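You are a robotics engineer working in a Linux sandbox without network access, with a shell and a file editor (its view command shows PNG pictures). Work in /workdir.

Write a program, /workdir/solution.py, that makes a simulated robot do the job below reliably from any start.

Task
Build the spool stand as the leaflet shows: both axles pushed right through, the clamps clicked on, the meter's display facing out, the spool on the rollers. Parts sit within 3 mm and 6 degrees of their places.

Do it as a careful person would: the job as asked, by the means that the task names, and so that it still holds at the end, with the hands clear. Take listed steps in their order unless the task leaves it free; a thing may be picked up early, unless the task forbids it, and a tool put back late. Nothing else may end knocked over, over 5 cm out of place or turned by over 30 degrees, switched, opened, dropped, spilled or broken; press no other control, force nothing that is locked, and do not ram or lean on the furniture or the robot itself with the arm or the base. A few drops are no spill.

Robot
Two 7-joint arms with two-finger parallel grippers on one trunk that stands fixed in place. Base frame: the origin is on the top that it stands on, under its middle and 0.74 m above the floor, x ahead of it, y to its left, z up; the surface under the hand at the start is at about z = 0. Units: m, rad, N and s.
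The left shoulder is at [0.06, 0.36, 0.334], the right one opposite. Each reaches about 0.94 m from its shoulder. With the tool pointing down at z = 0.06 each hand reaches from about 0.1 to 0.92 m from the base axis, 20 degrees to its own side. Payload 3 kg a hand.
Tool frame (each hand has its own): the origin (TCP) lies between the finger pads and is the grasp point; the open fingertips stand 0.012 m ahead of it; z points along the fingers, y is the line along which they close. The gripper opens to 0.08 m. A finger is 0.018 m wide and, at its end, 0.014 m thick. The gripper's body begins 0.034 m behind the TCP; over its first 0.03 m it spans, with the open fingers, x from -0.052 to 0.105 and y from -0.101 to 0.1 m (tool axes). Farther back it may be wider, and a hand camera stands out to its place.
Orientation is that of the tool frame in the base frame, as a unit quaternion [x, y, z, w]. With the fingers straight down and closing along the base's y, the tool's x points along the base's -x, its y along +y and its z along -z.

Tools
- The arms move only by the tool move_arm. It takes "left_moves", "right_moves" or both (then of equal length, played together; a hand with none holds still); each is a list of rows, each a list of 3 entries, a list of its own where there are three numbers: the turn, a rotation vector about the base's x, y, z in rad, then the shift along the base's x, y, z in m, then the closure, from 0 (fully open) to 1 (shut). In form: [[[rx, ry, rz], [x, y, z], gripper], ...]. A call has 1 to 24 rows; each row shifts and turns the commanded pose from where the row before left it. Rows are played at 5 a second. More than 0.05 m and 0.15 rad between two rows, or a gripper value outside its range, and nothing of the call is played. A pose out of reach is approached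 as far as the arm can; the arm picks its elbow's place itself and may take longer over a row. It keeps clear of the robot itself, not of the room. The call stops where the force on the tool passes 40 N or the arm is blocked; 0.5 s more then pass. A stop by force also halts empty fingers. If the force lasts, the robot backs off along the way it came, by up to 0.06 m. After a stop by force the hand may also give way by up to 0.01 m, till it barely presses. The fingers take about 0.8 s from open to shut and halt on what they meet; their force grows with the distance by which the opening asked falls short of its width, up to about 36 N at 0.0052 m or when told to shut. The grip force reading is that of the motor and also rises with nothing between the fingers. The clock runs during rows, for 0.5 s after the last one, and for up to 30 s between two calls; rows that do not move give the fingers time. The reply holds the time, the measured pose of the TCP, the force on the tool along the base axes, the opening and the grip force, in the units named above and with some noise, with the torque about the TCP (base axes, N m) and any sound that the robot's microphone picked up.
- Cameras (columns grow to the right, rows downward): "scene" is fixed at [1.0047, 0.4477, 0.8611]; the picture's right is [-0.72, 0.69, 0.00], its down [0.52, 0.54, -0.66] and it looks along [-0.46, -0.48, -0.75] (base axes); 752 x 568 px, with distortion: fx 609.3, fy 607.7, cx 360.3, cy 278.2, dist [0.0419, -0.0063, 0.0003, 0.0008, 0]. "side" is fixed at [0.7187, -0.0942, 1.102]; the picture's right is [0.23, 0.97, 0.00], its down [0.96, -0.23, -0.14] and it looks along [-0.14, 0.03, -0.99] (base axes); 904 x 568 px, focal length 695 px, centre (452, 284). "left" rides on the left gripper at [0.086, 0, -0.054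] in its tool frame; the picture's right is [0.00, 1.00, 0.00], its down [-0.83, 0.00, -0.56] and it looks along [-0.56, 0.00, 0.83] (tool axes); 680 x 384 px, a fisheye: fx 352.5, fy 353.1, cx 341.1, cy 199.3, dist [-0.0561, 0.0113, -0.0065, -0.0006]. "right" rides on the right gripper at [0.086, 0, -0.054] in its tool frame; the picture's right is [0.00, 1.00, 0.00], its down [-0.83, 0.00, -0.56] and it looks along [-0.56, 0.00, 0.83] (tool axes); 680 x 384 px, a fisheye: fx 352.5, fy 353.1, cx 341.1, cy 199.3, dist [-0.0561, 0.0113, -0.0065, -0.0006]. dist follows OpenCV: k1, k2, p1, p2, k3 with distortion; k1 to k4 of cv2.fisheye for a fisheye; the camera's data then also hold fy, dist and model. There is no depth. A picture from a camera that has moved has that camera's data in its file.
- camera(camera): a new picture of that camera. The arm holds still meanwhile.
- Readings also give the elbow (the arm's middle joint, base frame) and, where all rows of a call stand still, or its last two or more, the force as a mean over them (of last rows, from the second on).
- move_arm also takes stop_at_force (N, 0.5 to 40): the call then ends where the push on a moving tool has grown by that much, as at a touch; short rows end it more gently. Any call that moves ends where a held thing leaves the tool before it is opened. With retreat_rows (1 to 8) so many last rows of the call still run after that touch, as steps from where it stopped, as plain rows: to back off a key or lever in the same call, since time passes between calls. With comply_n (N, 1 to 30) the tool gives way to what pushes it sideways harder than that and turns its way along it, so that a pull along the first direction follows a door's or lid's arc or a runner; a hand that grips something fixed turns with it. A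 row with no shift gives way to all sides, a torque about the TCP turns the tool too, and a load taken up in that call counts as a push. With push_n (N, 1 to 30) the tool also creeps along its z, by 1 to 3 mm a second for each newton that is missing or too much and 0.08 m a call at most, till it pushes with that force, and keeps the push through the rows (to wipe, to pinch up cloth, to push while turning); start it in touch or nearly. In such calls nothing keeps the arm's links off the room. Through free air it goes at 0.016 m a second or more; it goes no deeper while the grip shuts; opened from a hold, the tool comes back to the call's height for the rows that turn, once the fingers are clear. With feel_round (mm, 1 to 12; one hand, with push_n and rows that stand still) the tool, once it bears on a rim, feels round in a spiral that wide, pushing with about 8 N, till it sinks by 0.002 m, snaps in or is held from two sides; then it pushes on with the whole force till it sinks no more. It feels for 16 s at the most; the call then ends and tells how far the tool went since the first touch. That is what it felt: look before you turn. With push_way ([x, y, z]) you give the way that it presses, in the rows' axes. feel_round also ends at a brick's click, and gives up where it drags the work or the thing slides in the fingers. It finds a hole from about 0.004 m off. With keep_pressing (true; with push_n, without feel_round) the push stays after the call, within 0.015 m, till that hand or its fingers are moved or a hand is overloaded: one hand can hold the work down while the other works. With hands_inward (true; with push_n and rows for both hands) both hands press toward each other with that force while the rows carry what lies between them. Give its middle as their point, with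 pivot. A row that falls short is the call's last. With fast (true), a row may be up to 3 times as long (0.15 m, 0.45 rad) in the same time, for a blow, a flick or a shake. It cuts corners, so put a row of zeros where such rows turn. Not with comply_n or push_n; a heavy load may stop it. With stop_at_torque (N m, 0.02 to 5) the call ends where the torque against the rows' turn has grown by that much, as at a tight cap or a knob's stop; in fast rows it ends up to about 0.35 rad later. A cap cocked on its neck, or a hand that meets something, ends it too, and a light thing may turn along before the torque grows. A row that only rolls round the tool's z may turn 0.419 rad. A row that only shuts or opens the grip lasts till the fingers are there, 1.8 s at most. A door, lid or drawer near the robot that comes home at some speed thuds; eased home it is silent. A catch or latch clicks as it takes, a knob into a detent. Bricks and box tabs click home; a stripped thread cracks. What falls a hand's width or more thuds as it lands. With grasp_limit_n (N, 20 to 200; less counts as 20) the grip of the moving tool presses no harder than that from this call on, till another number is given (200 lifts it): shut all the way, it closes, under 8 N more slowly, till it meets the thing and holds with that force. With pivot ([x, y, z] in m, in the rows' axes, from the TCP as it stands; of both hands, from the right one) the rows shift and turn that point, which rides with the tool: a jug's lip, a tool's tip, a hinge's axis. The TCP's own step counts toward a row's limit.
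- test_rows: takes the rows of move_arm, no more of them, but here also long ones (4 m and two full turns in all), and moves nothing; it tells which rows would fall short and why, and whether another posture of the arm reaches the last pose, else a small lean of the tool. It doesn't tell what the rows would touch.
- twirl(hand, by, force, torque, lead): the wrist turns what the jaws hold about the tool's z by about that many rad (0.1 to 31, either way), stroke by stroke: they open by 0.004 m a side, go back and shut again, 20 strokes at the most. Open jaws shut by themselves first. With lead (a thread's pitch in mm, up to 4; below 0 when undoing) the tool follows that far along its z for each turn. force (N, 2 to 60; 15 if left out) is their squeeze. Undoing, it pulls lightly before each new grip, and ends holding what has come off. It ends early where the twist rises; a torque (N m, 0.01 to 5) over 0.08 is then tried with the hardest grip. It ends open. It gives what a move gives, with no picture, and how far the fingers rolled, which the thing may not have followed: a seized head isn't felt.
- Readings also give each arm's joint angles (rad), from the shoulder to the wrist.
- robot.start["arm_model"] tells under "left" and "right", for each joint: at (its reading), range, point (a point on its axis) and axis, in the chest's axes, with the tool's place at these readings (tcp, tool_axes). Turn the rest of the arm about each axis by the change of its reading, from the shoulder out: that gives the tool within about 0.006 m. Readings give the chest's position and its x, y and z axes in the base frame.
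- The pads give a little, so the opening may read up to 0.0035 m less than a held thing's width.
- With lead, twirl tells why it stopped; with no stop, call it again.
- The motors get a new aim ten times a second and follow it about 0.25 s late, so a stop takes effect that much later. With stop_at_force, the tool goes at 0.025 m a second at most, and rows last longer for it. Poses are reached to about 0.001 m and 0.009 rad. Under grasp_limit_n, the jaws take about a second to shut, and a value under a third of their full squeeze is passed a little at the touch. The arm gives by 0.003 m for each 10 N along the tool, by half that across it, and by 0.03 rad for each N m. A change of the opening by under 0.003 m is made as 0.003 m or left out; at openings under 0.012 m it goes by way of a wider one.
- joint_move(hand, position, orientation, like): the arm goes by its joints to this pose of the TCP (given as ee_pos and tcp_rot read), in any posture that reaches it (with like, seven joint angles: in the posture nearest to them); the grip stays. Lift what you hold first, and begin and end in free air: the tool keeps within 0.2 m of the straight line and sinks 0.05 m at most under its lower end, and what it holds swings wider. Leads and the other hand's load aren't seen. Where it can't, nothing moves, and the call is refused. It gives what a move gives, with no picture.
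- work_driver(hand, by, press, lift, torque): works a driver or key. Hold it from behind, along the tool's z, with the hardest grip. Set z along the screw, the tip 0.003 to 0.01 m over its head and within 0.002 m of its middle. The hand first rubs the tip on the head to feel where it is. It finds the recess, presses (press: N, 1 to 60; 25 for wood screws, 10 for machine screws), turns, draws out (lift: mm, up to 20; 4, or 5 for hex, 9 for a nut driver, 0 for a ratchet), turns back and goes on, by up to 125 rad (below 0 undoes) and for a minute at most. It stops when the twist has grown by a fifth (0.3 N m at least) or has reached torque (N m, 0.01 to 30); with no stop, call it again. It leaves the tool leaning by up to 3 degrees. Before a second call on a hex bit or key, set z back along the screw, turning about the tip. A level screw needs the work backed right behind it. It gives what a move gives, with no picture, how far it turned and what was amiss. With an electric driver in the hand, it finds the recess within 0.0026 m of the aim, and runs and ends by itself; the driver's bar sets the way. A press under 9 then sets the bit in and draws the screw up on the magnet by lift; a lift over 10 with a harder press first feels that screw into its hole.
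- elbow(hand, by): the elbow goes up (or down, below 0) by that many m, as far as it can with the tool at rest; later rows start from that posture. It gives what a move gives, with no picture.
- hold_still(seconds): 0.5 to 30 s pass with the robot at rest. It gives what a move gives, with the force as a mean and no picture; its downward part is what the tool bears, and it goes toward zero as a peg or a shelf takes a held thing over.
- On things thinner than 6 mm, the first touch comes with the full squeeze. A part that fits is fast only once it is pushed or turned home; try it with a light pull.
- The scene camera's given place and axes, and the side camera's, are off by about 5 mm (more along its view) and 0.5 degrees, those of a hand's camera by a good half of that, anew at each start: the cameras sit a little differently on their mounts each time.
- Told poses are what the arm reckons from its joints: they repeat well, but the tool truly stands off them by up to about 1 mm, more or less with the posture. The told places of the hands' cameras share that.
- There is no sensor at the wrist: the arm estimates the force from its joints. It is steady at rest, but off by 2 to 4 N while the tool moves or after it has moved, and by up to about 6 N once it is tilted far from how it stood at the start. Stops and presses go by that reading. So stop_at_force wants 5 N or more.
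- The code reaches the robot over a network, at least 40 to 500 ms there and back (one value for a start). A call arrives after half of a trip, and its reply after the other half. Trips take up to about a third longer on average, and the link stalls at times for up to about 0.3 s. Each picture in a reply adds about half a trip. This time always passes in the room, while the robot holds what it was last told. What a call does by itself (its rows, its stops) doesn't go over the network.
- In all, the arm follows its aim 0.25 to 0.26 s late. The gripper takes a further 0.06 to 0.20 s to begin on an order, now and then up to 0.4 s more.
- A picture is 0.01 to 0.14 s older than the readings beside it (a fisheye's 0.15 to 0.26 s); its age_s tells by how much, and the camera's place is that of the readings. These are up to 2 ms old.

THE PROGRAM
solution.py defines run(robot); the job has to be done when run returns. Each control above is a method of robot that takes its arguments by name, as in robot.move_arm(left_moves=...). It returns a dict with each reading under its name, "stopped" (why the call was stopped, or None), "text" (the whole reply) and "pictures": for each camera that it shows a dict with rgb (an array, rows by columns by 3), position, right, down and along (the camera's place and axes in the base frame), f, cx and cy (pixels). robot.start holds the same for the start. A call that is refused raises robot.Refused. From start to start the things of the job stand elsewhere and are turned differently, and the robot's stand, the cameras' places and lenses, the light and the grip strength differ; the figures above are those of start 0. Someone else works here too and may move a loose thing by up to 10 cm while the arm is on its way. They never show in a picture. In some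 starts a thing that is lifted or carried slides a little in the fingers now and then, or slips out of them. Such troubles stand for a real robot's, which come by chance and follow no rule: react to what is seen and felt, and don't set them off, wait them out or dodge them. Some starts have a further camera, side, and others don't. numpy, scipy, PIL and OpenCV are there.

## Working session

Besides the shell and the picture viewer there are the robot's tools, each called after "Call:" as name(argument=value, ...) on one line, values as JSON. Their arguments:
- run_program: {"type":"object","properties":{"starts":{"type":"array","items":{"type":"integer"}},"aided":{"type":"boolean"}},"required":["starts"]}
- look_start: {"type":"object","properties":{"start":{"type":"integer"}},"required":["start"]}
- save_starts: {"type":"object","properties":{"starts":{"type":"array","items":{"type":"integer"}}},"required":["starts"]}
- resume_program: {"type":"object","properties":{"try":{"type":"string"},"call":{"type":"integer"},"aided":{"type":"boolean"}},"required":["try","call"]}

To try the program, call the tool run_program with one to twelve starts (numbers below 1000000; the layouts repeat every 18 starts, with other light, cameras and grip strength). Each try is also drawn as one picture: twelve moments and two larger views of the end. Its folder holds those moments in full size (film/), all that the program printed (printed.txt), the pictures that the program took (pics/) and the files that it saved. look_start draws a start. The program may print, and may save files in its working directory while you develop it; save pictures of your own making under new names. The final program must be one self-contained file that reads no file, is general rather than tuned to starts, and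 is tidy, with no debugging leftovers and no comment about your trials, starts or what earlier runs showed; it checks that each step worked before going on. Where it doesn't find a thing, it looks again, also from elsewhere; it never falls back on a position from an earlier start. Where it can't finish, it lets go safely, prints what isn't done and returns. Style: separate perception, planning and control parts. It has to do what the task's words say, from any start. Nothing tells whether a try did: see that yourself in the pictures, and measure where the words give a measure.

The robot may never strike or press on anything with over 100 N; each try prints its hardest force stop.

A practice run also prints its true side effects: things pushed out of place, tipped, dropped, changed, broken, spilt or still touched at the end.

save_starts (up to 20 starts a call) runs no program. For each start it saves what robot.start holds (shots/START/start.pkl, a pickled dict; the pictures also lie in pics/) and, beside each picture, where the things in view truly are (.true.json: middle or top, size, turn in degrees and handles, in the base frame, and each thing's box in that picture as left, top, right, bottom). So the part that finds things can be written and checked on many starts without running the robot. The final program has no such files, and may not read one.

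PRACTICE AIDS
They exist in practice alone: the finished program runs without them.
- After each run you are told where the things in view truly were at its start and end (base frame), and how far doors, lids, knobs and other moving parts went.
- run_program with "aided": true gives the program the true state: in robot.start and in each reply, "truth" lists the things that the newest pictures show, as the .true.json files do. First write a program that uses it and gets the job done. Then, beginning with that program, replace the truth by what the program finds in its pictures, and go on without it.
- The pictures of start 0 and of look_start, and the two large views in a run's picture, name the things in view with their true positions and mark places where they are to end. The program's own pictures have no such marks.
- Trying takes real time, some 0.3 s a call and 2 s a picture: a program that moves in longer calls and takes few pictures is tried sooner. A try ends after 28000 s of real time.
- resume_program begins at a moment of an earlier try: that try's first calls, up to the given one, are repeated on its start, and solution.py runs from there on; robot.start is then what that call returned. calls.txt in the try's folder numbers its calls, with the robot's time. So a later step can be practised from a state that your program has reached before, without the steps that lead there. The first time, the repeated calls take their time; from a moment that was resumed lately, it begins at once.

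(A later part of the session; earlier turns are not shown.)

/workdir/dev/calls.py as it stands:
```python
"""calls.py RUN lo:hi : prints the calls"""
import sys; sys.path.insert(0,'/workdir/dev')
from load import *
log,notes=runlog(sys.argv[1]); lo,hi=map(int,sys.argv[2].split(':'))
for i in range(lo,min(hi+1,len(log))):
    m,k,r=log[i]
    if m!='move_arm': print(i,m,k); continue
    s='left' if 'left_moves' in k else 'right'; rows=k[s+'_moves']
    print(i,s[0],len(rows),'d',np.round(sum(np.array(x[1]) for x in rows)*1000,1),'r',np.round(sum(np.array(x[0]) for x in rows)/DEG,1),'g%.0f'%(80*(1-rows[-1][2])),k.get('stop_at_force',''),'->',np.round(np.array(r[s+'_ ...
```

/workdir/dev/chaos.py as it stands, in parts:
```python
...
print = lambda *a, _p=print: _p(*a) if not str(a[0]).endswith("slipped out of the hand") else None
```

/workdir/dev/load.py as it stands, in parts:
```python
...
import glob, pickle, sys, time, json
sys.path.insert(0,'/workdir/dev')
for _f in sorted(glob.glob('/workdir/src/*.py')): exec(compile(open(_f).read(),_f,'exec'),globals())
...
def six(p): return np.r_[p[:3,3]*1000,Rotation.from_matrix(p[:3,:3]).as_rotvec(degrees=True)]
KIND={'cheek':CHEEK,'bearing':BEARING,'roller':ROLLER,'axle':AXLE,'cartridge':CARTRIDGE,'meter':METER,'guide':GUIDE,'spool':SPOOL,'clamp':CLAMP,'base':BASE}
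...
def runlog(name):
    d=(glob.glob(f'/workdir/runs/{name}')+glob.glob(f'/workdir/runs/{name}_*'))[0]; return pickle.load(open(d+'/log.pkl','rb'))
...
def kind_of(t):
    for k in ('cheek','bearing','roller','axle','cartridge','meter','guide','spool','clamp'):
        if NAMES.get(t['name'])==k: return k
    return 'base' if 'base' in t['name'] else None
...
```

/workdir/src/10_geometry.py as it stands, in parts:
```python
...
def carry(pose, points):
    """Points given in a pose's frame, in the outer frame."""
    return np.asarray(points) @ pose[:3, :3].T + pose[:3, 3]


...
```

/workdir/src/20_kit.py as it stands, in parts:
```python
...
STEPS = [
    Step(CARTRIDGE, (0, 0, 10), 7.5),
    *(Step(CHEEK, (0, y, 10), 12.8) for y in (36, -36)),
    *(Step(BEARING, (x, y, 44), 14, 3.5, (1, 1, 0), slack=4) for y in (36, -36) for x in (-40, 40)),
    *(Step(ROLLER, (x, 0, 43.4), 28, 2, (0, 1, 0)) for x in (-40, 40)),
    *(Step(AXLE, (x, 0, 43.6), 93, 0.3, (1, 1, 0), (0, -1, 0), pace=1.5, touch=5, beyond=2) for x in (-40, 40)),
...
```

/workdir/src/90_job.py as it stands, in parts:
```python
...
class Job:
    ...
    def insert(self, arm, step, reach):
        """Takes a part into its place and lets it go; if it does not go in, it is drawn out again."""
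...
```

Call:
run_program(starts=[36,43,48], aided=true)

```text
start 36: the program ran to its end; ended at 3298 s after 1324 calls; force stops 1, the hardest at 40 N; side effects: none; picture: runs/027_start36/film.png
truly, at the start (base frame, m): side cheek middle [0.55, -0.405, 0.027], turned 90.0 degrees; side cheek middle [0.55, -0.343, 0.027], turned 90.0 degrees; red bearing middle [0.589, -0.265, 0.019], turned 0.0 degrees; red bearing middle [0.589, -0.205, 0.019], turned 0.0 degrees; red bearing middle [0.519, -0.265, 0.019], turned 0.0 degrees; red bearing middle [0.519, -0.205, 0.019], turned 0.0 degrees; flanged roller middle [0.429, -0.235, 0.026], turned 0.0 degrees; knobbed axle middle [0.594, 0.222, 0.021], turned 0.0 degrees; flanged roller middle [0.359, -0.235, 0.026], turned 0.0 degrees; knobbed axle middle [0.534, 0.222, 0.021], turned 0.0 degrees; desiccant cartridge middle [0.57, -0.135, 0.022], turned 90.0 degrees; humidity meter middle [0.553, 0.408, 0.024], turned 125.0 degrees; filament guide middle [0.42, -0.135, 0.048], turned 90.0 degrees; sample spool middle [0.41, 0.32, 0.08], turned -142.0 degrees; bearing clamp middle [0.395, -0.405, 0.022], turned 90.0 degrees; bearing clamp middle [0.395, -0.343, 0.022], turned 90.0 degrees
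truly, at the end (base frame, m): side cheek middle [0.501, -0.046, 0.036], turned 90.0 degrees; side cheek middle [0.501, 0.026, 0.036], turned 90.0 degrees; red bearing middle [0.541, -0.046, 0.052], turned 0.0 degrees; red bearing middle [0.541, 0.026, 0.052], turned 0.0 degrees; red bearing middle [0.46, -0.046, 0.052], turned -1.0 degrees; red bearing middle [0.461, 0.026, 0.052], turned 0.0 degrees; flanged roller middle [0.46, -0.009, 0.051], turned 180.0 degrees; knobbed axle middle [0.541, -0.003, 0.051], turned 180.0 degrees; flanged roller middle [0.541, -0.009, 0.051], turned 0.0 degrees; knobbed axle middle [0.46, -0.005, 0.051], turned 0.0 degrees; desiccant cartridge middle [0.501, -0.01, 0.032], turned 89.0 degrees; humidity meter middle [0.557, -0.13, 0.024], turned -16.0 degrees; filament guide middle [0.416, -0.01, 0.058], turned 90.0 degrees; sample spool middle [0.501, -0.009, 0.122], turned 180.0 degrees; bearing clamp middle [0.569, 0.109, 0.014], turned -134.0 degrees; bearing clamp middle [0.442, 0.139, 0.014], turned 108.0 degrees
roller: the right hand missed the roller
roller: the right hand missed the roller
roller: the roller does not sit in its place
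axle: the axle did not go in
clamp: the clamp has slid in the hand
clamp: the clamp did not go in
clamp: the clamp did not go in
clamp: the clamp did not go in
clamp: the clamp did not go in
clamp: the clamp did not go in
FAILED STEP 11 the clamp could not be put in
clamp: the clamp did not go in
clamp: the clamp did not go in
clamp: the clamp did not go in
clamp: the clamp did not go in
clamp: the clamp did not go in
clamp: the clamp did not go in
FAILED STEP 12 the clamp could not be put in
meter: the meter did not go in
meter: the meter did not go in
meter: the meter did not go in
meter: the meter did not go in
meter: the meter did not go in
meter: the meter did not go in
FAILED STEP 14 the meter could not be put in
spool: the spool has slid in the hand
calls 1324 pics 225 cpu 466

start 43: the program ran to its end; ended at 2595 s after 1037 calls; force stops 0; side effects: none; picture: runs/027_start43/film.png
truly, at the start (base frame, m): side cheek middle [0.55, -0.405, 0.027], turned 90.0 degrees; side cheek middle [0.55, -0.343, 0.027], turned 90.0 degrees; red bearing middle [0.589, -0.265, 0.019], turned 0.0 degrees; red bearing middle [0.589, -0.205, 0.019], turned 0.0 degrees; red bearing middle [0.519, -0.265, 0.019], turned 0.0 degrees; red bearing middle [0.519, -0.205, 0.019], turned 0.0 degrees; flanged roller middle [0.429, -0.235, 0.026], turned 0.0 degrees; knobbed axle middle [0.594, 0.222, 0.021], turned 0.0 degrees; flanged roller middle [0.359, -0.235, 0.026], turned 0.0 degrees; knobbed axle middle [0.534, 0.222, 0.021], turned 0.0 degrees; desiccant cartridge middle [0.57, -0.135, 0.022], turned 90.0 degrees; humidity meter middle [0.62, 0.355, 0.024], turned -16.0 degrees; filament guide middle [0.42, -0.135, 0.048], turned 90.0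 degrees; sample spool middle [0.41, 0.32, 0.08], turned -140.0 degrees; bearing clamp middle [0.395, -0.405, 0.022], turned 90.0 degrees; bearing clamp middle [0.395, -0.343, 0.022], turned 90.0 degrees
truly, at the end (base frame, m): side cheek middle [0.391, 0.023, 0.041], turned 33.0 degrees; side cheek middle [0.497, 0.053, 0.036], turned 95.0 degrees; red bearing middle [0.5, 0.022, 0.022], turned 101.0 degrees; red bearing middle [0.538, 0.056, 0.052], turned 8.0 degrees; red bearing middle [0.426, -0.015, 0.022], turned -107.0 degrees; red bearing middle [0.457, 0.049, 0.052], turned -178.0 degrees; flanged roller middle [0.46, 0.013, 0.051], turned 5.0 degrees; knobbed axle middle [0.539, 0.047, 0.051], turned -174.0 degrees; flanged roller middle [0.541, 0.021, 0.051], turned -175.0 degrees; knobbed axle middle [0.458, 0.038, 0.051], turned -175.0 degrees; desiccant cartridge middle [0.518, 0.108, 0.022], turned 23.0 degrees; humidity meter middle [0.583, 0.025, 0.034], turned 95.0 degrees; filament guide middle [0.561, -0.109, 0.017], turned 169.0 degrees; sample spool middle [0.501, 0.018, 0.122], turned 6.0 degrees; bearing clamp middle [0.396, 0.171, 0.022], turned 150.0 degrees; bearing clamp middle [0.497, 0.053, 0.058], turned 95.0 degrees
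FAILED STEP 0 the cartridge could not be put in
bearing: the bearing is not where it was
clamp: the clamp has slid in the hand
clamp: the clamp has slid in the hand
clamp: the clamp did not go in
clamp: the clamp did not go in
clamp: the stand is not where it was
clamp: the stand is not where it was
clamp: the stand is not where it was
clamp: the stand is not where it was
FAILED STEP 12 the clamp could not be put in
guide: the right hand missed the guide
guide: the right arm was stopped in row 3 (right hand): the arm was blocked (forearm on something outside); the commanded pose is now the measured one
guide: the right arm was stopped in row 2 (right hand): the arm was blocked (forearm on something outside); the commanded pose is now the measured one
guide: the right arm was stopped in row 18 (right hand): the arm was blocked (forearm on something outside); the commanded pose is now the measured one
guide: the right arm was stopped in row 2 (right hand): the arm was blocked (forearm on something outside); the commanded pose is now the measured one
guide: the right arm was stopped in row 1 (right hand): the arm was blocked (forearm on something outside); the commanded pose is now the measured one
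guide: the stand is not where it was
guide: the stand is not where it was
FAILED STEP 13 the guide could not be put in
calls 1037 pics 204 cpu 607

start 48: the program ran to its end; ended at 3583 s after 1631 calls; force stops 0; side effects: none; picture: runs/027_start48/film.png
truly, at the start (base frame, m): side cheek middle [0.55, -0.405, 0.027], turned 90.0 degrees; side cheek middle [0.55, -0.343, 0.027], turned 90.0 degrees; red bearing middle [0.589, -0.265, 0.019], turned 0.0 degrees; red bearing middle [0.589, -0.205, 0.019], turned 0.0 degrees; red bearing middle [0.519, -0.265, 0.019], turned 0.0 degrees; red bearing middle [0.519, -0.205, 0.019], turned 0.0 degrees; flanged roller middle [0.429, -0.235, 0.026], turned 0.0 degrees; knobbed axle middle [0.594, 0.222, 0.021], turned 0.0 degrees; flanged roller middle [0.359, -0.235, 0.026], turned 0.0 degrees; knobbed axle middle [0.534, 0.222, 0.021], turned 0.0 degrees; desiccant cartridge middle [0.57, -0.135, 0.022], turned 90.0 degrees; humidity meter middle [0.527, 0.487, 0.016], turned -168.0 degrees; filament guide middle [0.42, -0.135, 0.048], turned 90.0 degrees; sample spool middle [0.41, 0.32, 0.08], turned -149.0 degrees; bearing clamp middle [0.395, -0.405, 0.022], turned 90.0 degrees; bearing clamp middle [0.395, -0.343, 0.022], turned 90.0 degrees
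truly, at the end (base frame, m): side cheek middle [0.497, -0.047, 0.037], turned 90.0 degrees; side cheek middle [0.497, 0.025, 0.036], turned 90.0 degrees; red bearing middle [0.537, 0.025, 0.052], turned 179.0 degrees; red bearing middle [0.456, 0.026, 0.052], turned 1.0 degrees; red bearing middle [0.521, -0.154, 0.012], turned 113.0 degrees; red bearing middle [0.482, -0.06, 0.029], turned -179.0 degrees; flanged roller middle [0.456, -0.011, 0.051], turned 180.0 degrees; knobbed axle middle [0.538, -0.007, 0.051], turned 6.0 degrees; flanged roller middle [0.538, -0.011, 0.051], turned 0.0 degrees; knobbed axle middle [0.456, -0.007, 0.051], turned 2.0 degrees; desiccant cartridge middle [0.497, -0.01, 0.032], turned -90.0 degrees; humidity meter middle [0.58, -0.01, 0.034], turned 90.0 degrees; filament guide middle [0.412, -0.011, 0.058], turned 90.0 degrees; sample spool middle [0.497, -0.008, 0.122], turned 1.0 degrees; bearing clamp middle [0.497, -0.047, 0.058], turned 90.0 degrees; bearing clamp middle [0.497, 0.025, 0.058], turned -90.0 degrees
bearing: the bearing is not where it was
bearing: the bearing is not where it was
bearing: the bearing is not where it was
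bearing: the bearing is not where it was
bearing: the bearing is not where it was
bearing: the bearing is not where it was
bearing: the bearing is not where it was
bearing: the bearing is not where it was
bearing: the bearing is not where it was
bearing: the bearing is not where it was
FAILED STEP 5 the bearing could not be put in
FAILED STEP 6 the bearing could not be put in
roller: the roller does not sit in its place
meter: the meter is not where it was
calls 1631 pics 476 cpu 705
```

```bash
cd /workdir && export OMP_NUM_THREADS=1 && cat > dev/story.py <<'EOF'
"""story.py RUN [step..] : one line per step; with steps, one line per event"""
import sys; sys.path.insert(0,'/workdir/dev')
from load import *
from notes import truth_err
log,notes=runlog(sys.argv[1]); want=[int(a) for a in sys.argv[2:]]
def near_truth(i,kind,pose):
    while i>0 and log[i][0]!='camera': i-=1
    T=[t for t in (log[i][2].get('truth') or []) if kind_of(t)==kind]
    if not T: return ''
    m=carry(pose,KIND[kind].shape.middle); t=min(T,key=lambda t:np.linalg.norm(np.array(t['centre'])-m))
    return 'T%s y%d t%s e%s'%(np.round(np.array(t['centre'])*1000).astype(int),t['yaw'],t.get('tilt'),np.round((m-t['centre'])*1000,1))
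ev=[]; cur=None; first=0
def flush(step,i):
    global ev,first
    if step in want:
        for e in ev: print('  ',*e)
    elif not want and any(e[1] in('drop','trouble','failed','hand') for e in ev):
        print(step,STEPS[step].kind.name,'%d:%d'%(first,i),' '.join({'trouble':'!'+str(e[2]).split(' ',2)[-1][:14].replace(' ','_')}.get(e[1],e[1] if e[1]!='grip' else 'g'+e[2].split()[1]) for e in ev if e[1] not in('confirm','held','push','click','misfit','display','stand','drop'))[:330])
    ev=[]; first=i
pend=[]; held=None
for i,what,kind,pose,x,y in notes:
    if what=='state':
        if cur is not None and x!=cur: flush(cur,last)
        cur=x; last=i; ev+=pend; pend=[]
        for side,a in zip('lr',y['arms']):
            if a[4] is not None and (side,a[5][1])!=held:
                k=KIND[y['parts'][a[4]][0]]; g=k.grips[a[5][1]]; held=(side,a[5][1])
                ev.append((i,'grip','%s %s%d spot%s pose%s'%(side,'XYZ'[np.abs(g.axis).argmax()],g.width,g.spot,six(a[5][0]).round())))
        if all(a[4] is None for a in y['arms']): held=None
    elif what in('trouble','failed'): (ev if cur is not None and not pend else pend).append((i,what,y))
    elif what in('found','confirm','held','hand','seated') and kind in KIND and (i>30): pend.append((i,what,kind,'%.2f'%x,'%.2f'%y[0] if what=='confirm' else '',near_truth(i,kind,pose)))
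    elif what=='push': pend.append((i,what,'%.1f'%x,y[1]))
    elif what in('click','drop'): pend.append((i,what,x))
    elif what=='misfit' and abs(y[1])<20: pend.append((i,what,np.round(y,1)))
    elif what=='stand' and x<0.6: pend.append((i,what,'%.2f'%x))
flush(cur,last)
EOF
for r in 027_start36 027_start43 027_start48; do echo $r; python dev/story.py $r; done
```

```text
027_start36
0 cartridge 0:84 gY36 !slipped_out_of found gX28 gY36 seated
1 cheek 84:144 gY12 !slipped_out_of found gY12 seated
2 cheek 144:194 gY12 !slipped_out_of found gY12 seated
3 bearing 194:241 gY7 !slipped_out_of found gY7 seated
6 bearing 286:346 gY7 !slipped_out_of found gY7 seated
8 roller 369:476 gX24 !slipped_out_of found !hand_missed_th !hand_missed_th gY58 gX24 seated !does_not_sit_i
9 axle 476:525 gX18 !did_not_go_in seated
10 axle 525:575 gX18 !slipped_out_of found gX18 seated
11 clamp 575:807 gY12 !slipped_out_of found gZ8 !has_slid_in_th hand gY12 !did_not_go_in !did_not_go_in gY12 !did_not_go_in !did_not_go_in gY12 !did_not_go_in failed
12 clamp 807:1067 !slipped_out_of gY12 !did_not_go_in !did_not_go_in gY12 !did_not_go_in !did_not_go_in gY12 !did_not_go_in !did_not_go_in failed
14 meter 1091:1250 gY48 !slipped_out_of found gY48 !did_not_go_in !did_not_go_in !slipped_out_of found gY48 !did_not_go_in !did_not_go_in gY48 !did_not_go_in !did_not_go_in failed
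15 spool 1250:1322 gY44 !slipped_out_of found gX44 !has_slid_in_th hand gY44 seated
027_start43
0 cartridge 0:128 gY36 !slipped_out_of found gY36 gY36 gY36 gY36 gY36 gY36 failed
1 cheek 128:180 gY12 !slipped_out_of found gY12 seated
2 cheek 180:227 gY12 !slipped_out_of found gY12 seated
4 bearing 249:330 gY7 !slipped_out_of found !is_not_where_i found gY7 seated
6 bearing 354:398 gY7 !slipped_out_of found gY7 seated
7 roller 398:455 gX24 !slipped_out_of found gX24 seated
9 axle 472:539 gX18 !slipped_out_of found gX7 gX18 seated
10 axle 539:591 gX18 !slipped_out_of found gX18 seated
12 clamp 614:807 gY12 !slipped_out_of found gZ8 !has_slid_in_th !has_slid_in_th hand gY12 !did_not_go_in !did_not_go_in gY12 !is_not_where_i !is_not_where_i !is_not_where_i !is_not_where_i failed
13 guide 807:980 gX12 !slipped_out_of found !hand_missed_th gX12 !arm_was_stoppe !arm_was_stoppe !arm_was_stoppe !arm_was_stoppe !arm_was_stoppe gX12 !is_not_where_i !is_not_where_i failed
027_start48
0 cartridge 0:80 gY36 !slipped_out_of found gX28 hand gY36 seated
2 cheek 101:148 gY12 !slipped_out_of found gY12 seated
3 bearing 148:261 gY7 !slipped_out_of found !is_not_where_i found !is_not_where_i found gY7 seated
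4 bearing 261:349 gY7 !slipped_out_of found !is_not_where_i found !is_not_where_i found gY7 seated
5 bearing 349:568 !is_not_where_i found gX22 gZ22 gX22 !slipped_out_of found !is_not_where_i found !is_not_where_i found !is_not_where_i found !is_not_where_i found !is_not_where_i found gX22 failed
6 bearing 568:1273 gZ22 gX22 gZ22 gX22 gX22 gX22 gX22 failed
7 roller 1273:1343 gX24 !slipped_out_of found gX24 seated !does_not_sit_i
11 clamp 1411:1483 gY12 !slipped_out_of found gZ8 hand gY12 seated
14 meter 1529:1580 !is_not_where_i found gY48 seated
15 spool 1580:1629 gY44 !slipped_out_of found gY44 seated
```

```bash
cd /workdir && export OMP_NUM_THREADS=1 && python dev/story.py 027_start36 11 | head -44 | cut -c1-140; python dev/story.py 027_start36 14 | head -36 | cut -c1-140; python dev/story.py 027_start36 9 | cut -c1-140
```

```text
   577 confirm clamp 0.96 0.97 T[ 395 -343   22] y90 t0 e[ 0.1 -0.5 -0.1]
   579 confirm clamp 1.00 1.00 T[ 395 -343   22] y90 t0 e[-1.3 -0.3 -0. ]
   584 grip r Y12 spot(0, 0, 22) pose[ -1.   0.  26. 180.  -0.  -1.]
   585 drop 0
   585 trouble the clamp slipped out of the hand
   602 found clamp 0.65  T[ 392 -296   14] y-94 t90 e[-1.7 -0.2  2.1]
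   606 confirm clamp 0.90 0.97 T[ 392 -296   14] y-94 t90 e[-0.1  0.6 -0.2]
   608 confirm clamp 0.88 0.99 T[ 392 -296   14] y-94 t90 e[-1.7  0.5 -0. ]
   613 grip r Z8 spot(40, 0, 24) pose[40.  7. 24. 90. -0. -0.]
   616 held clamp 3.00  T[ 500 -153  119] y-55 t32 e[ 1.  -5.1  2.7]
   616 held clamp 0.00  T[ 500 -153  119] y-55 t32 e[ 1.  -5.3  2.8]
   616 trouble the clamp has slid in the hand
   618 held clamp 0.00  T[500 133 156] y-51 t31 e[ 1.3 -5.   2.8]
   621 hand clamp 1.00  T[500 133 156] y-51 t31 e[ 0.3 -0.3 -0.4]
   628 grip l Y12 spot(-20, 0, 22) pose[-23.   0.  25. 166.   0.  69.]
   630 held clamp 0.00  T[500  27  84] y-90 t0 e[ 0.3  0.3 -0.3]
   633 push -0.2 [-2.   2.7  2. ]
   634 click False
   639 push 0.3 [-2.7  1.5  0.2]
   640 click False
   648 push 0.6 [ 0.6  2.4 -0.2]
   649 click False
   654 push -0.4 [ 0.5  2.2 -1.1]
   655 click False
   663 push 0.5 [-2.5  1.8  0.8]
   664 click False
   667 trouble the clamp did not go in
   669 held clamp 0.00  T[500  26  83] y-90 t0 e[ 0.2  0.1 -0.5]
   673 push 9.7 [-1.2  4.1  1.9]
   678 push 10.0 [-2.5  2.9  3.2]
   682 push 9.7 [0.1 1.6 1.1]
   686 push 9.6 [-2.8  2.   1. ]
   690 push 10.5 [1.5 1.7 2.2]
   692 trouble the clamp did not go in
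   700 confirm clamp 0.93 0.97 T[440 151  22] y-74 t0 e[ 0.3 -1.9 -0.2]
   702 confirm clamp 0.98 1.00 T[440 151  22] y-74 t0 e[-0.5 -0.7 -0.2]
   707 grip r Y12 spot(0, 0, 22) pose[  0.   0.  26. 180.   0.   0.]
   709 held clamp 0.00  T[501  24  84] y-90 t0 e[-0.2 -0.4 -0.2]
   712 push 9.6 [ 0.2 -0.7  1.7]
   716 push 9.4 [-0.3 -0.8  3.2]
   723 push 9.3 [ 1.  -0.4  3.3]
   730 push 9.6 [-0.1 -1.2  1.4]
   736 push 9.3 [ 0.3 -1.   3. ]
   738 trouble the clamp did not go in
   1093 confirm meter 0.98 0.81 T[553 408  24] y124 t0 e[-0.7 -2.3 -0.1]
   1095 confirm meter 0.85 0.84 T[553 408  24] y124 t0 e[-1.1  0.2  0. ]
   1098 confirm meter 0.70 0.95 T[553 408  24] y124 t0 e[-0.2  0.2 -0.2]
   1103 grip l Y48 spot(0, 0, 22) pose[   1.    0.   27.   -0. -165.   -0.]
   1104 drop 0
   1104 trouble the meter slipped out of the hand
   1118 found meter 0.31  T[578  28  40] y95 t15 e[-2.8 -1.8  1.7]
   1121 confirm meter 0.91 0.95 T[578  28  40] y95 t15 e[-0.2  2.1 -4.1]
   1124 confirm meter 0.93 0.99 T[578  28  40] y95 t15 e[-1.7 -0.1 -0.6]
   1129 confirm meter 0.92 0.99 T[578  28  40] y95 t15 e[-0.2 -0.7 -0.9]
   1135 grip l Y48 spot(0, 0, 22) pose[   1.    0.   26.   -0. -165.   -0.]
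   1137 held meter 0.00  T[583 -10  56] y90 t1 e[-0.   0.5  1.5]
   1140 push 0.3 [ 1.7  2.7 -0.1]
   1141 stand 0.60
   1141 held meter 2.00  T[584 -10  34] y90 t1 e[-3.3 -0.  14.8]
   1141 held meter 0.00  T[584 -10  34] y90 t1 e[-2.9  0.2 14.5]
   1141 misfit [13.4  2.9  0.5]
   1143 trouble the meter did not go in
   1145 held meter 1.00  T[585  -8  56] y90 t1 e[-0.   0.6 -0.3]
   1149 push -0.3 [1.4 0.1 0.8]
   1150 held meter 2.00  T[583 -10  34] y90 t3 e[ 9.3 -0.3  8. ]
   1150 held meter 0.00  T[583 -10  34] y90 t3 e[ 9.3 -0.4  8. ]
   1150 misfit [7.1 8.4 0.5]
   1152 trouble the meter did not go in
   1154 trouble the meter slipped out of the hand
   1170 found meter 0.65  T[ 560 -131   24] y-1 t0 e[-0.1 -1.4  0.1]
   1175 confirm meter 1.00 0.92 T[ 560 -131   24] y-1 t0 e[ 1.2 -1.1 -0. ]
   1178 confirm meter 0.86 0.80 T[ 560 -131   24] y-1 t0 e[ 0.4 -0.3  0. ]
   1182 confirm meter 0.95 0.93 T[ 560 -131   24] y-1 t0 e[-0.3 -1.4  0.4]
   1186 grip l Y48 spot(0, 0, 22) pose[   1.    0.   26.   -0. -165.   -0.]
   1188 held meter 0.00  T[583 -11  56] y91 t2 e[0.6 0.5 1.7]
   1193 push 1.4 [0.  1.2 3.5]
   1194 held meter 4.00  T[584 -11  34] y90 t1 e[ 0.8  0.6 10.4]
   1194 held meter 3.00  T[584 -11  34] y90 t1 e[ 0.1  0.7 10.4]
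   1194 misfit [9.2 1.5 6.6]
   1196 trouble the meter did not go in
   479 confirm axle 0.88 0.82 T[534 221  21] y0 t90 e[-1.3 -1.9 -0.1]
   481 confirm axle 0.89 1.05 T[534 221  21] y0 t90 e[-0.4  0.8 -0.2]
   487 grip r X18 spot(0, 53.5, 0) pose[  -0.   53.    5. -119.  119.   15.]
   489 held axle 0.00  T[461  -2  93] y-1 t90 e[-0.5  1.8  0.3]
   493 push 92.2 [0.2 1.1 1. ]
   496 push 92.5 [0.3 0.3 1.8]
   502 push 91.9 [0.5 1.9 2.3]
   505 push 92.1 [0.  1.2 0.8]
   509 push 91.9 [-0.2  1.9  1.6]
   511 trouble the axle did not go in
   514 held axle 1.00  T[460  -7  84] y33 t82 e[-1.4  1.6  0.1]
   514 held axle 0.00  T[460  -7  84] y33 t82 e[-1.4  1.6  0. ]
   516 held axle 0.00  T[461  -9  91] y2 t90 e[-0.9  2.1  0.5]
   521 push -0.1 [ 1.   3.2 -0.5]
   522 held axle 0.00  T[461  -8  52] y2 t90 e[-1.2  1.3 -0.4]
   522 misfit [-0.1  0.8  0.2]
   525 seated axle 1.00  T[461  -6  51] y0 t90 e[-1.4 -0.   0.5]
   525 misfit [0.9 0.7 0.5]
```

```bash
cd /workdir && export OMP_NUM_THREADS=1 && python dev/calls.py 027_start36 630:642 | cut -c1-190;  python dev/calls.py 027_start36 708:716 | cut -c1-190; python dev/calls.py 027_start36 489:497 | cut -c1-190; python dev/calls.py 027_start36 509:516 | cut -c1-190; python dev/notes.py 027_start36 -p 630,669,709,1141,489,514
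```

```text
630 camera {'camera': 'left'}
631 l 3 d [  0.9  -0.5 -10. ] r [-0.   0.   0.2] g0  -> [523.7  26.3  84.6] F [-2.4, 2.0, -0.1] w11.6  
632 l 2 d [-0.4 -0.7  0. ] r [0.  0.  0.3] g0  -> [523.   25.7  84.6] F [-1.4, 2.0, -0.2] w11.6  
633 l 8 d [ -0.   -0.  -13.8] r [0. 0. 0.] g0 8.0 -> [523.   25.6  70.6] F [-2.0, 2.7, 2.0] w11.6  
634 l 11 d [ -0.  -0. -16.] r [0. 0. 0.] g0 26 -> [523.6  25.2  69.1] F [-2.5, 3.6, 2.4] w11.6 stopped in row 9 (left hand): the force  
635 l 1 d [0 0 0] r [0. 0. 0.] g0  -> [523.4  25.5  69.3] F [-2.0, 2.8, 4.1] w11.6  
636 l 3 d [-0.9 -0.4 15.7] r [-0.  -0.6  0.3] g0  -> [522.2  25.8  83.5] F [-1.0, 1.4, -0.1] w11.6  
637 l 2 d [ 1.7 -0.3 -0. ] r [-0.   0.3  0. ] g0  -> [523.8  24.8  83.6] F [-1.3, 2.4, -1.1] w11.6  
638 l 2 d [ 0.5  0.5 -0. ] r [-0.   0.3 -0.3] g0  -> [524.5  25.6  83.6] F [-1.6, 0.4, -0.6] w11.6  
639 l 8 d [ -0.   -0.  -12.8] r [0. 0. 0.] g0 8.0 -> [523.8  26.   71.1] F [-2.7, 1.5, 0.2] w11.6  
640 l 11 d [ -0.  -0. -16.] r [0. 0. 0.] g0 26 -> [523.8  25.1  69.1] F [-3.2, 3.0, 1.3] w11.6 stopped in row 9 (left hand): the force  
641 l 1 d [0 0 0] r [0. 0. 0.] g0  -> [523.8  25.1  69. ] F [-4.2, 1.5, 3.2] w11.6  
642 l 3 d [ 1.1  0.  15.7] r [ 0.1  0.1 -0.2] g0  -> [525.7  25.6  83.5] F [-0.7, 0.6, -0.1] w11.6  
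708 r 9 d [  61.1 -126.1   41.7] r [ -0.1   0.2 -15.7] g0  -> [500.7  23.7  95.5] F [-0.5, -1.1, 1.5] w11.6  
709 camera {'camera': 'right'}
710 r 3 d [-0.6 -0.3 -9.6] r [ 0.1 -0.1 -0.1] g0  -> [499.8  23.3  86. ] F [-0.7, -0.3, 2.3] w11.6  
711 r 2 d [ 0.1  1.5 -0. ] r [ 0.   0.  -0.2] g0  -> [499.9  24.8  86.2] F [-0.8, -0.7, 2.5] w11.6  
712 r 9 d [ -0.   -0.  -14.2] r [0. 0. 0.] g0 8.0 -> [500.7  25.5  81.6] F [0.2, -0.7, 1.7] w11.6 stopped in row 6 (right hand): the force 
713 r 2 d [-0.7  1.3  4.4] r [ 0.1  0.  -0.1] g0  -> [499.8  26.2  85.3] F [1.1, -0.5, 1.6] w11.6  
714 r 2 d [ 1.  -0.8  0. ] r [0. 0. 0.] g0  -> [500.4  25.6  85.6] F [-0.2, -0.6, 1.7] w11.6  
715 r 2 d [ 0.5 -0.3 -0. ] r [0. 0. 0.] g0  -> [501.2  24.9  85.5] F [-0.6, -0.6, 1.7] w11.6  
716 r 8 d [ -0.   -0.  -13.5] r [0. 0. 0.] g0 8.0 -> [501.2  25.7  81.4] F [-0.3, -0.8, 3.2] w11.6 stopped in row 5 (right hand): the force 
489 camera {'camera': 'right'}
490 r 9 d [  0.9  96.9 -40.2] r [ 0.1  0.1 -0.7] g0  -> [461.4 145.2  57.1] F [0.0, -0.9, 0.0] w16.8  
491 r 2 d [-1.   0.  -0.6] r [0. 0. 0.] g0  -> [460.6 144.5  56.8] F [0.2, -0.7, -0.1] w16.8  
492 r 2 d [-0.3  0.  -0.3] r [0. 0. 0.] g0  -> [460.  145.3  56.6] F [0.8, -1.7, 0.0] w16.8  
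493 r 24 d [ -0.2 -35.5   0. ] r [0. 0. 0.] g0 5 -> [459.9 134.5  56.7] F [0.2, 1.1, 1.0] w16.8 stopped in row 10 (right hand): the forc 
494 r 2 d [-1.1  5.5 -1.2] r [-0.1  0.1 -0.2] g0  -> [459.  139.4  54.7] F [0.0, -1.5, 1.1] w16.8  
495 r 2 d [ 1.9 -0.   1.4] r [-0.   0.   0.2] g0  -> [461.2 139.7  56. ] F [0.8, -1.7, 1.0] w16.8  
496 r 24 d [ -0.2 -35.6   0. ] r [0. 0. 0.] g0 5 -> [460.5 134.7  56.7] F [0.3, 0.3, 1.8] w16.8 stopped in row 7 (right hand): the force 
497 r 2 d [0.2 5.2 0.2] r [ 0.1 -0.2 -0.1] g0  -> [460.7 139.3  56. ] F [0.6, -1.4, 0.8] w16.8  
509 r 24 d [ -0.2 -35.8   0. ] r [0. 0. 0.] g0 5 -> [459.3 134.2  56.6] F [-0.2, 1.9, 1.6] w16.8 stopped in row 7 (right hand): the force 
510 r 2 d [ 0.1  5.8 -0.8] r [-0.1  0.2  0.1] g0  -> [459.3 139.7  54.3] F [0.9, -0.9, 1.5] w16.8  
511 r 3 d [ 0.7 -3.  40.9] r [-0.  -0.1 -0.2] g0  -> [460.5 136.7  95.1] F [0.0, -0.4, 1.1] w16.8  
512 r 6 d [ -0.5 -94.7  -0.2] r [ 0.  0. -0.] g0  -> [460.2  42.   95.3] F [0.9, -0.2, 0.2] w16.8  
513 elbow {'hand': 'right', 'by': 0.3}
514 camera {'camera': 'right'}
515 r 6 d [ 0.5 -0.3  1.1] r [-7.2 -0.   0.7] g0  -> [460.8  41.5  96.6] F [0.9, -0.9, 1.3] w16.8  
516 camera {'camera': 'right'}
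```

View /tmp/s.png

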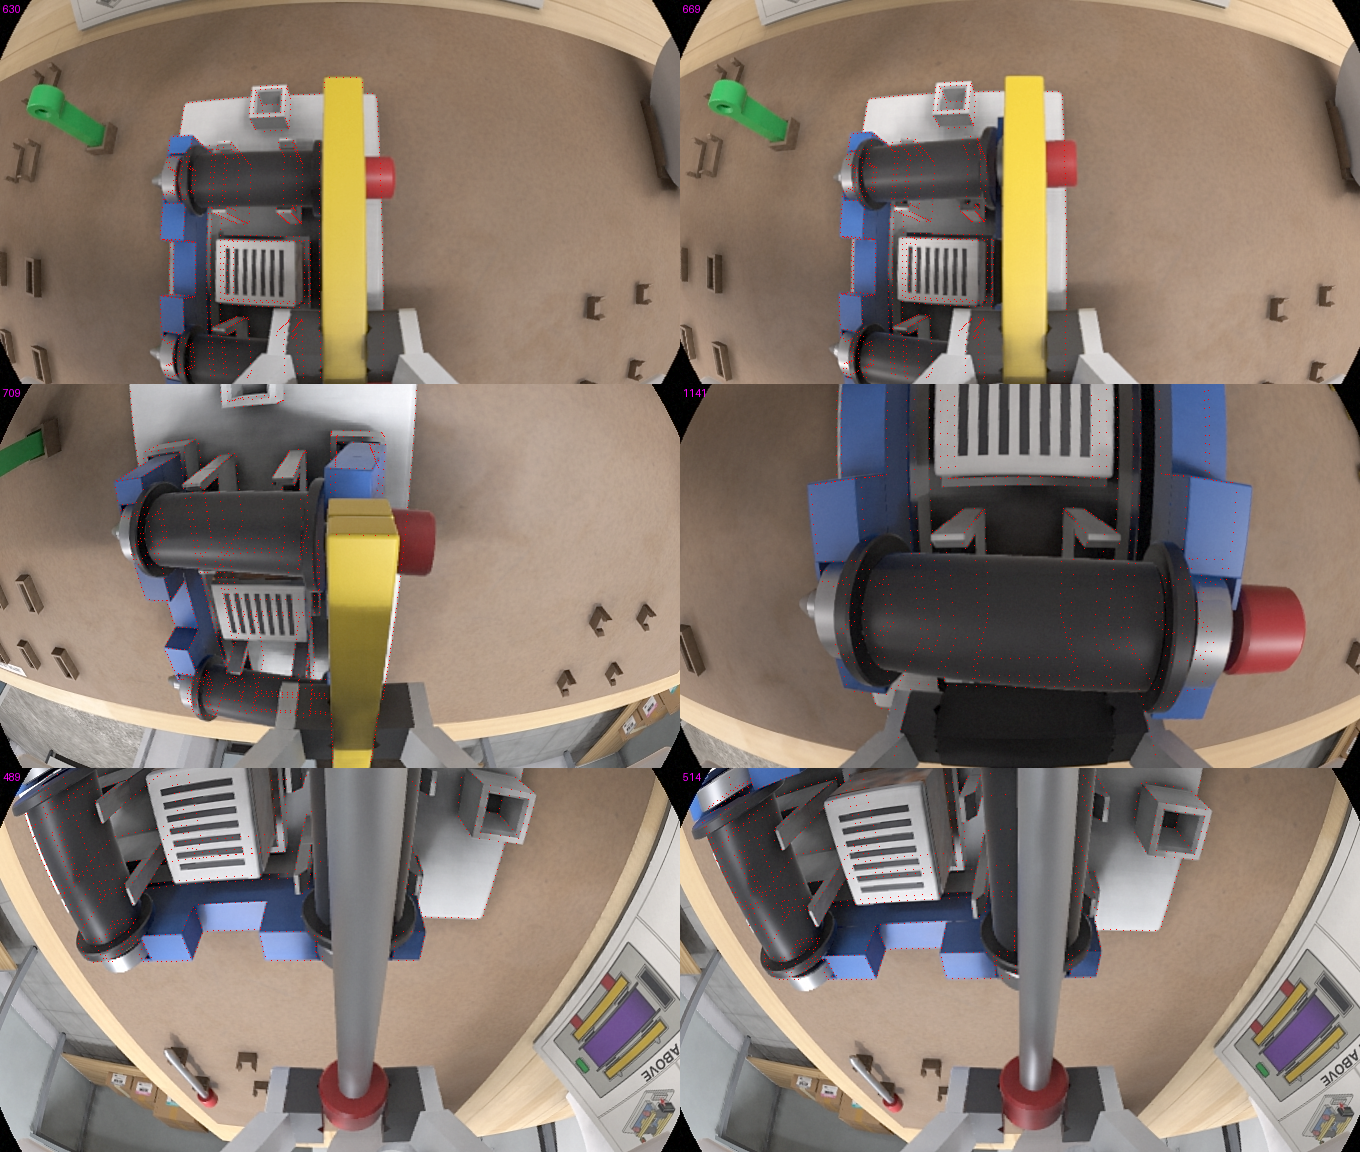

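```bash
cd /workdir && export OMP_NUM_THREADS=1 && python dev/notes.py 027_start36 1141:1194 load | cut -c1-100 | head -16; python dev/story.py 027_start43 0 | head -20 | cut -c1-140; python dev/story.py 027_start43 12 13| cut -c1-140 | head -70
```

```text
1141 load meter  0.08 1.00 err [0.1 0.  1.8]
1141 load meter  0.04 1.00 err [0.2 0.1 1.7]
1141 load meter  0.41 0.99 err [-3.3 -0.  14.8]
1141 load meter  0.23 1.00 err [ 5.  -0.   2.8]
1141 load meter  0.28 0.99 err [-0.9  0.1 11.6]
1141 load meter  0.38 0.99 err [-2.9  0.2 14.5]
1141 load meter  0.35 0.99 err [-2.9  0.2 14.4]
1141 load meter  0.33 1.00 err [ 0.1 -0.  11.6]
1141 load meter  0.33 1.00 err [-1.   0.1 12. ]
1141 load meter  0.44 0.99 err [-16.9  -0.1  37. ]
1145 load meter  0.67 1.00 err [0.1 0.6 1.3]
1145 load meter  0.84 1.00 err [-0.   0.6 -0.3]
1145 load meter  0.65 1.00 err [0.1 0.6 1.3]
1145 load meter  0.84 1.00 err [ 0.4  0.6 -0.9]
1145 load meter  0.84 1.00 err [ 0.5  0.6 -1. ]
1150 load meter  0.00 1.00 err [ 0.7 -0.4  0.1]
   28 grip r Y36 spot(0, 0, 20) pose[  0.   0.  28. 180.   0.   0.]
   29 drop 0
   29 trouble the cartridge slipped out of the hand
   44 found cartridge 0.55  T[500 -90  22] y-54 t90 e[2.5 0.6 1.2]
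   46 confirm cartridge 0.88 0.95 T[500 -90  22] y-54 t90 e[2.1 1.3 0. ]
   48 confirm cartridge 0.78 0.97 T[500 -90  22] y-54 t90 e[0.5 0.2 0.1]
   52 grip l Y36 spot(0, 0, 20) pose[   8.    0.   20.  127.   -0. -127.]
   59 confirm cartridge 0.83 0.91 T[517 109  22] y-22 t90 e[0.6 1.7 0. ]
   61 confirm cartridge 0.74 0.93 T[517 109  22] y-22 t90 e[ 0.4  0.  -0.1]
   66 grip l Y36 spot(0, 0, 20) pose[   7.    0.   21.  127.   -0. -127.]
   73 confirm cartridge 0.83 0.92 T[517 108  22] y-22 t90 e[0.7 2.1 0. ]
   75 confirm cartridge 0.71 0.90 T[517 108  22] y-22 t90 e[ 0.5  0.7 -0.1]
   79 grip l Y36 spot(0, 0, 20) pose[   6.    0.   21.  127.   -0. -127.]
   86 confirm cartridge 0.87 0.93 T[517 108  22] y0 t90 e[ 0.   1.4 -0. ]
   89 confirm cartridge 0.70 0.89 T[517 108  22] y0 t90 e[ 0.7  0.1 -0. ]
   94 grip l Y36 spot(0, 0, 20) pose[   7.   -0.   20.  127.   -0. -127.]
   102 confirm cartridge 0.90 0.96 T[516 107  22] y22 t90 e[ 0.7  0.4 -0. ]
   104 confirm cartridge 0.82 0.94 T[516 107  22] y22 t90 e[ 1.   0.4 -0.4]
   109 grip l Y36 spot(0, 0, 20) pose[   7.   -0.   20.  127.   -0. -127.]
   116 confirm cartridge 0.89 0.94 T[515 109  22] y22 t90 e[ 0.6  0.5 -0. ]
   617 confirm clamp 0.87 1.00 T[ 395 -405   22] y90 t0 e[-0.5 -0.9 -0. ]
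   620 confirm clamp 0.97 0.99 T[ 395 -405   22] y90 t0 e[-1.2 -0.1 -0. ]
   625 grip r Y12 spot(0, 0, 22) pose[  0.   0.  26.   0. 180.   0.]
   626 drop 0
   626 trouble the clamp slipped out of the hand
   646 found clamp 0.38  T[ 419 -267   14] y-93 t90 e[ 1.9  1.1 -0.7]
   651 confirm clamp 0.90 1.00 T[ 419 -267   14] y-93 t90 e[-0.6  1.5 -0.1]
   654 confirm clamp 0.83 0.99 T[ 419 -267   14] y-93 t90 e[-1.2 -0.2  0. ]
   659 grip r Z8 spot(40, 0, 24) pose[39.  8. 24. 90. -0. -0.]
   663 held clamp 2.00  T[ 495 -153  119] y-55 t32 e[-0.8 -4.4  2.1]
   663 held clamp 0.00  T[ 495 -153  119] y-55 t32 e[-0.8 -4.5  2.2]
   663 trouble the clamp has slid in the hand
   665 held clamp 1.00  T[ 497 -149  156] y-63 t39 e[-1.3 -4.5  3.4]
   665 trouble the clamp has slid in the hand
   667 held clamp 0.00  T[ 496 -149  155] y-60 t39 e[-0.7 -4.6  3.9]
   670 hand clamp 0.94  T[ 496 -149  155] y-60 t39 e[ 0.9 -1.4 -2.1]
   678 grip l Y12 spot(-20, 0, 22) pose[-22.   0.  25. 174.   0.  47.]
   680 held clamp 0.00  T[498 -45  87] y-90 t1 e[ 1.  -0.  -1.8]
   684 push 0.2 [ 0.8 -0.6  2.1]
   685 click False
   691 push -0.5 [0.5 1.  3.2]
   692 click False
   697 push 2.9 [4.2 1.6 5. ]
   704 push 0.6 [ 1.4 -0.6  0.7]
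   705 click False
   709 push -0.1 [ 1.1 -1.4  0.5]
   710 click False
   713 trouble the clamp did not go in
   715 held clamp 0.00  T[499 -46  86] y-91 t1 e[ 0.7  0.5 -1.6]
   721 push 8.4 [ 0.6 -0.3  1.3]
   725 push 6.6 [0.9 0.2 2. ]
   729 push -0.3 [ 1.4 -0.6  2.3]
   730 click False
   734 push 0.2 [-2.5 -2.1  1.4]
   735 click False
   741 push 9.1 [ 1.  -1.4  1. ]
   743 trouble the clamp did not go in
   752 confirm clamp 0.96 0.97 T[399 150  22] y-81 t0 e[-0.6 -1.2 -0.1]
   755 confirm clamp 1.00 0.98 T[399 150  22] y-81 t0 e[-1.2 -1.3 -0.1]
   764 grip r Y12 spot(0, 0, 22) pose[  -1.    0.   26.   -0. -180.   -0.]
   766 stand 0.26
   772 trouble the stand is not where it was
   777 stand 0.20
   784 trouble the stand is not where it was
   788 stand 0.17
   795 trouble the stand is not where it was
   800 stand 0.23
   807 trouble the stand is not where it was
   807 failed the clamp could not be put in
   823 confirm guide 0.91 0.97 T[ 420 -135   48] y90 t0 e[ 0.5 -0.4 -0.1]
   825 confirm guide 0.96 1.00 T[ 420 -135   48] y90 t0 e[ 0.8 -0.7  0.1]
   830 grip l X12 spot(0, 0, 68) pose[   0.    0.   71.  127. -127.    0.]
   831 drop 0
   831 trouble the guide slipped out of the hand
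   851 found guide 0.43  T[ 420 -169   23] y-90 t97 e[-0.9 -1.5 -2.4]
   856 confirm guide 0.99 1.00 T[ 420 -169   23] y-90 t97 e[-1.1  0.5  0.3]
   859 confirm guide 0.96 0.97 T[ 420 -169   23] y-90 t97 e[-1.   0.5  0.5]
   865 trouble the right hand missed the guide
   868 confirm guide 1.00 1.00 T[ 420 -169   23] y-90 t97 e[-0.6  0.8  1.3]
   874 confirm guide 0.94 1.00 T[ 420 -169   23] y-90 t97 e[0.8 1.1 2.9]
   880 grip l X12 spot(0, 0, 44) pose[ -0.   7.  42.  58.  58. -76.]
   888 confirm guide 1.00 0.99 T[ 522 -154   17] y34 t85 e[1.4 1.5 0.4]
   893 trouble the right arm was stopped in row 3 (right hand): the arm was blocked (forearm on something outside); the commanded pose is no
   900 confirm guide 0.98 1.00 T[ 522 -154   17] y34 t85 e[0.7 1.4 0.4]
   904 trouble the right arm was stopped in row 2 (right hand): the arm was blocked (forearm on something outside); the commanded pose is no
   911 confirm guide 0.96 0.99 T[ 522 -154   17] y34 t85 e[0.8 1.4 0.4]
   915 trouble the right arm was stopped in row 18 (right hand): the arm was blocked (forearm on something outside); the commanded pose is n
   922 confirm guide 0.96 0.99 T[ 522 -154   17] y34 t85 e[0.7 1.7 0.4]
   926 trouble the right arm was stopped in row 2 (right hand): the arm was blocked (forearm on something outside); the commanded pose is no
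   933 confirm guide 0.98 1.00 T[ 522 -154   17] y34 t85 e[0.7 1.5 0.4]
```

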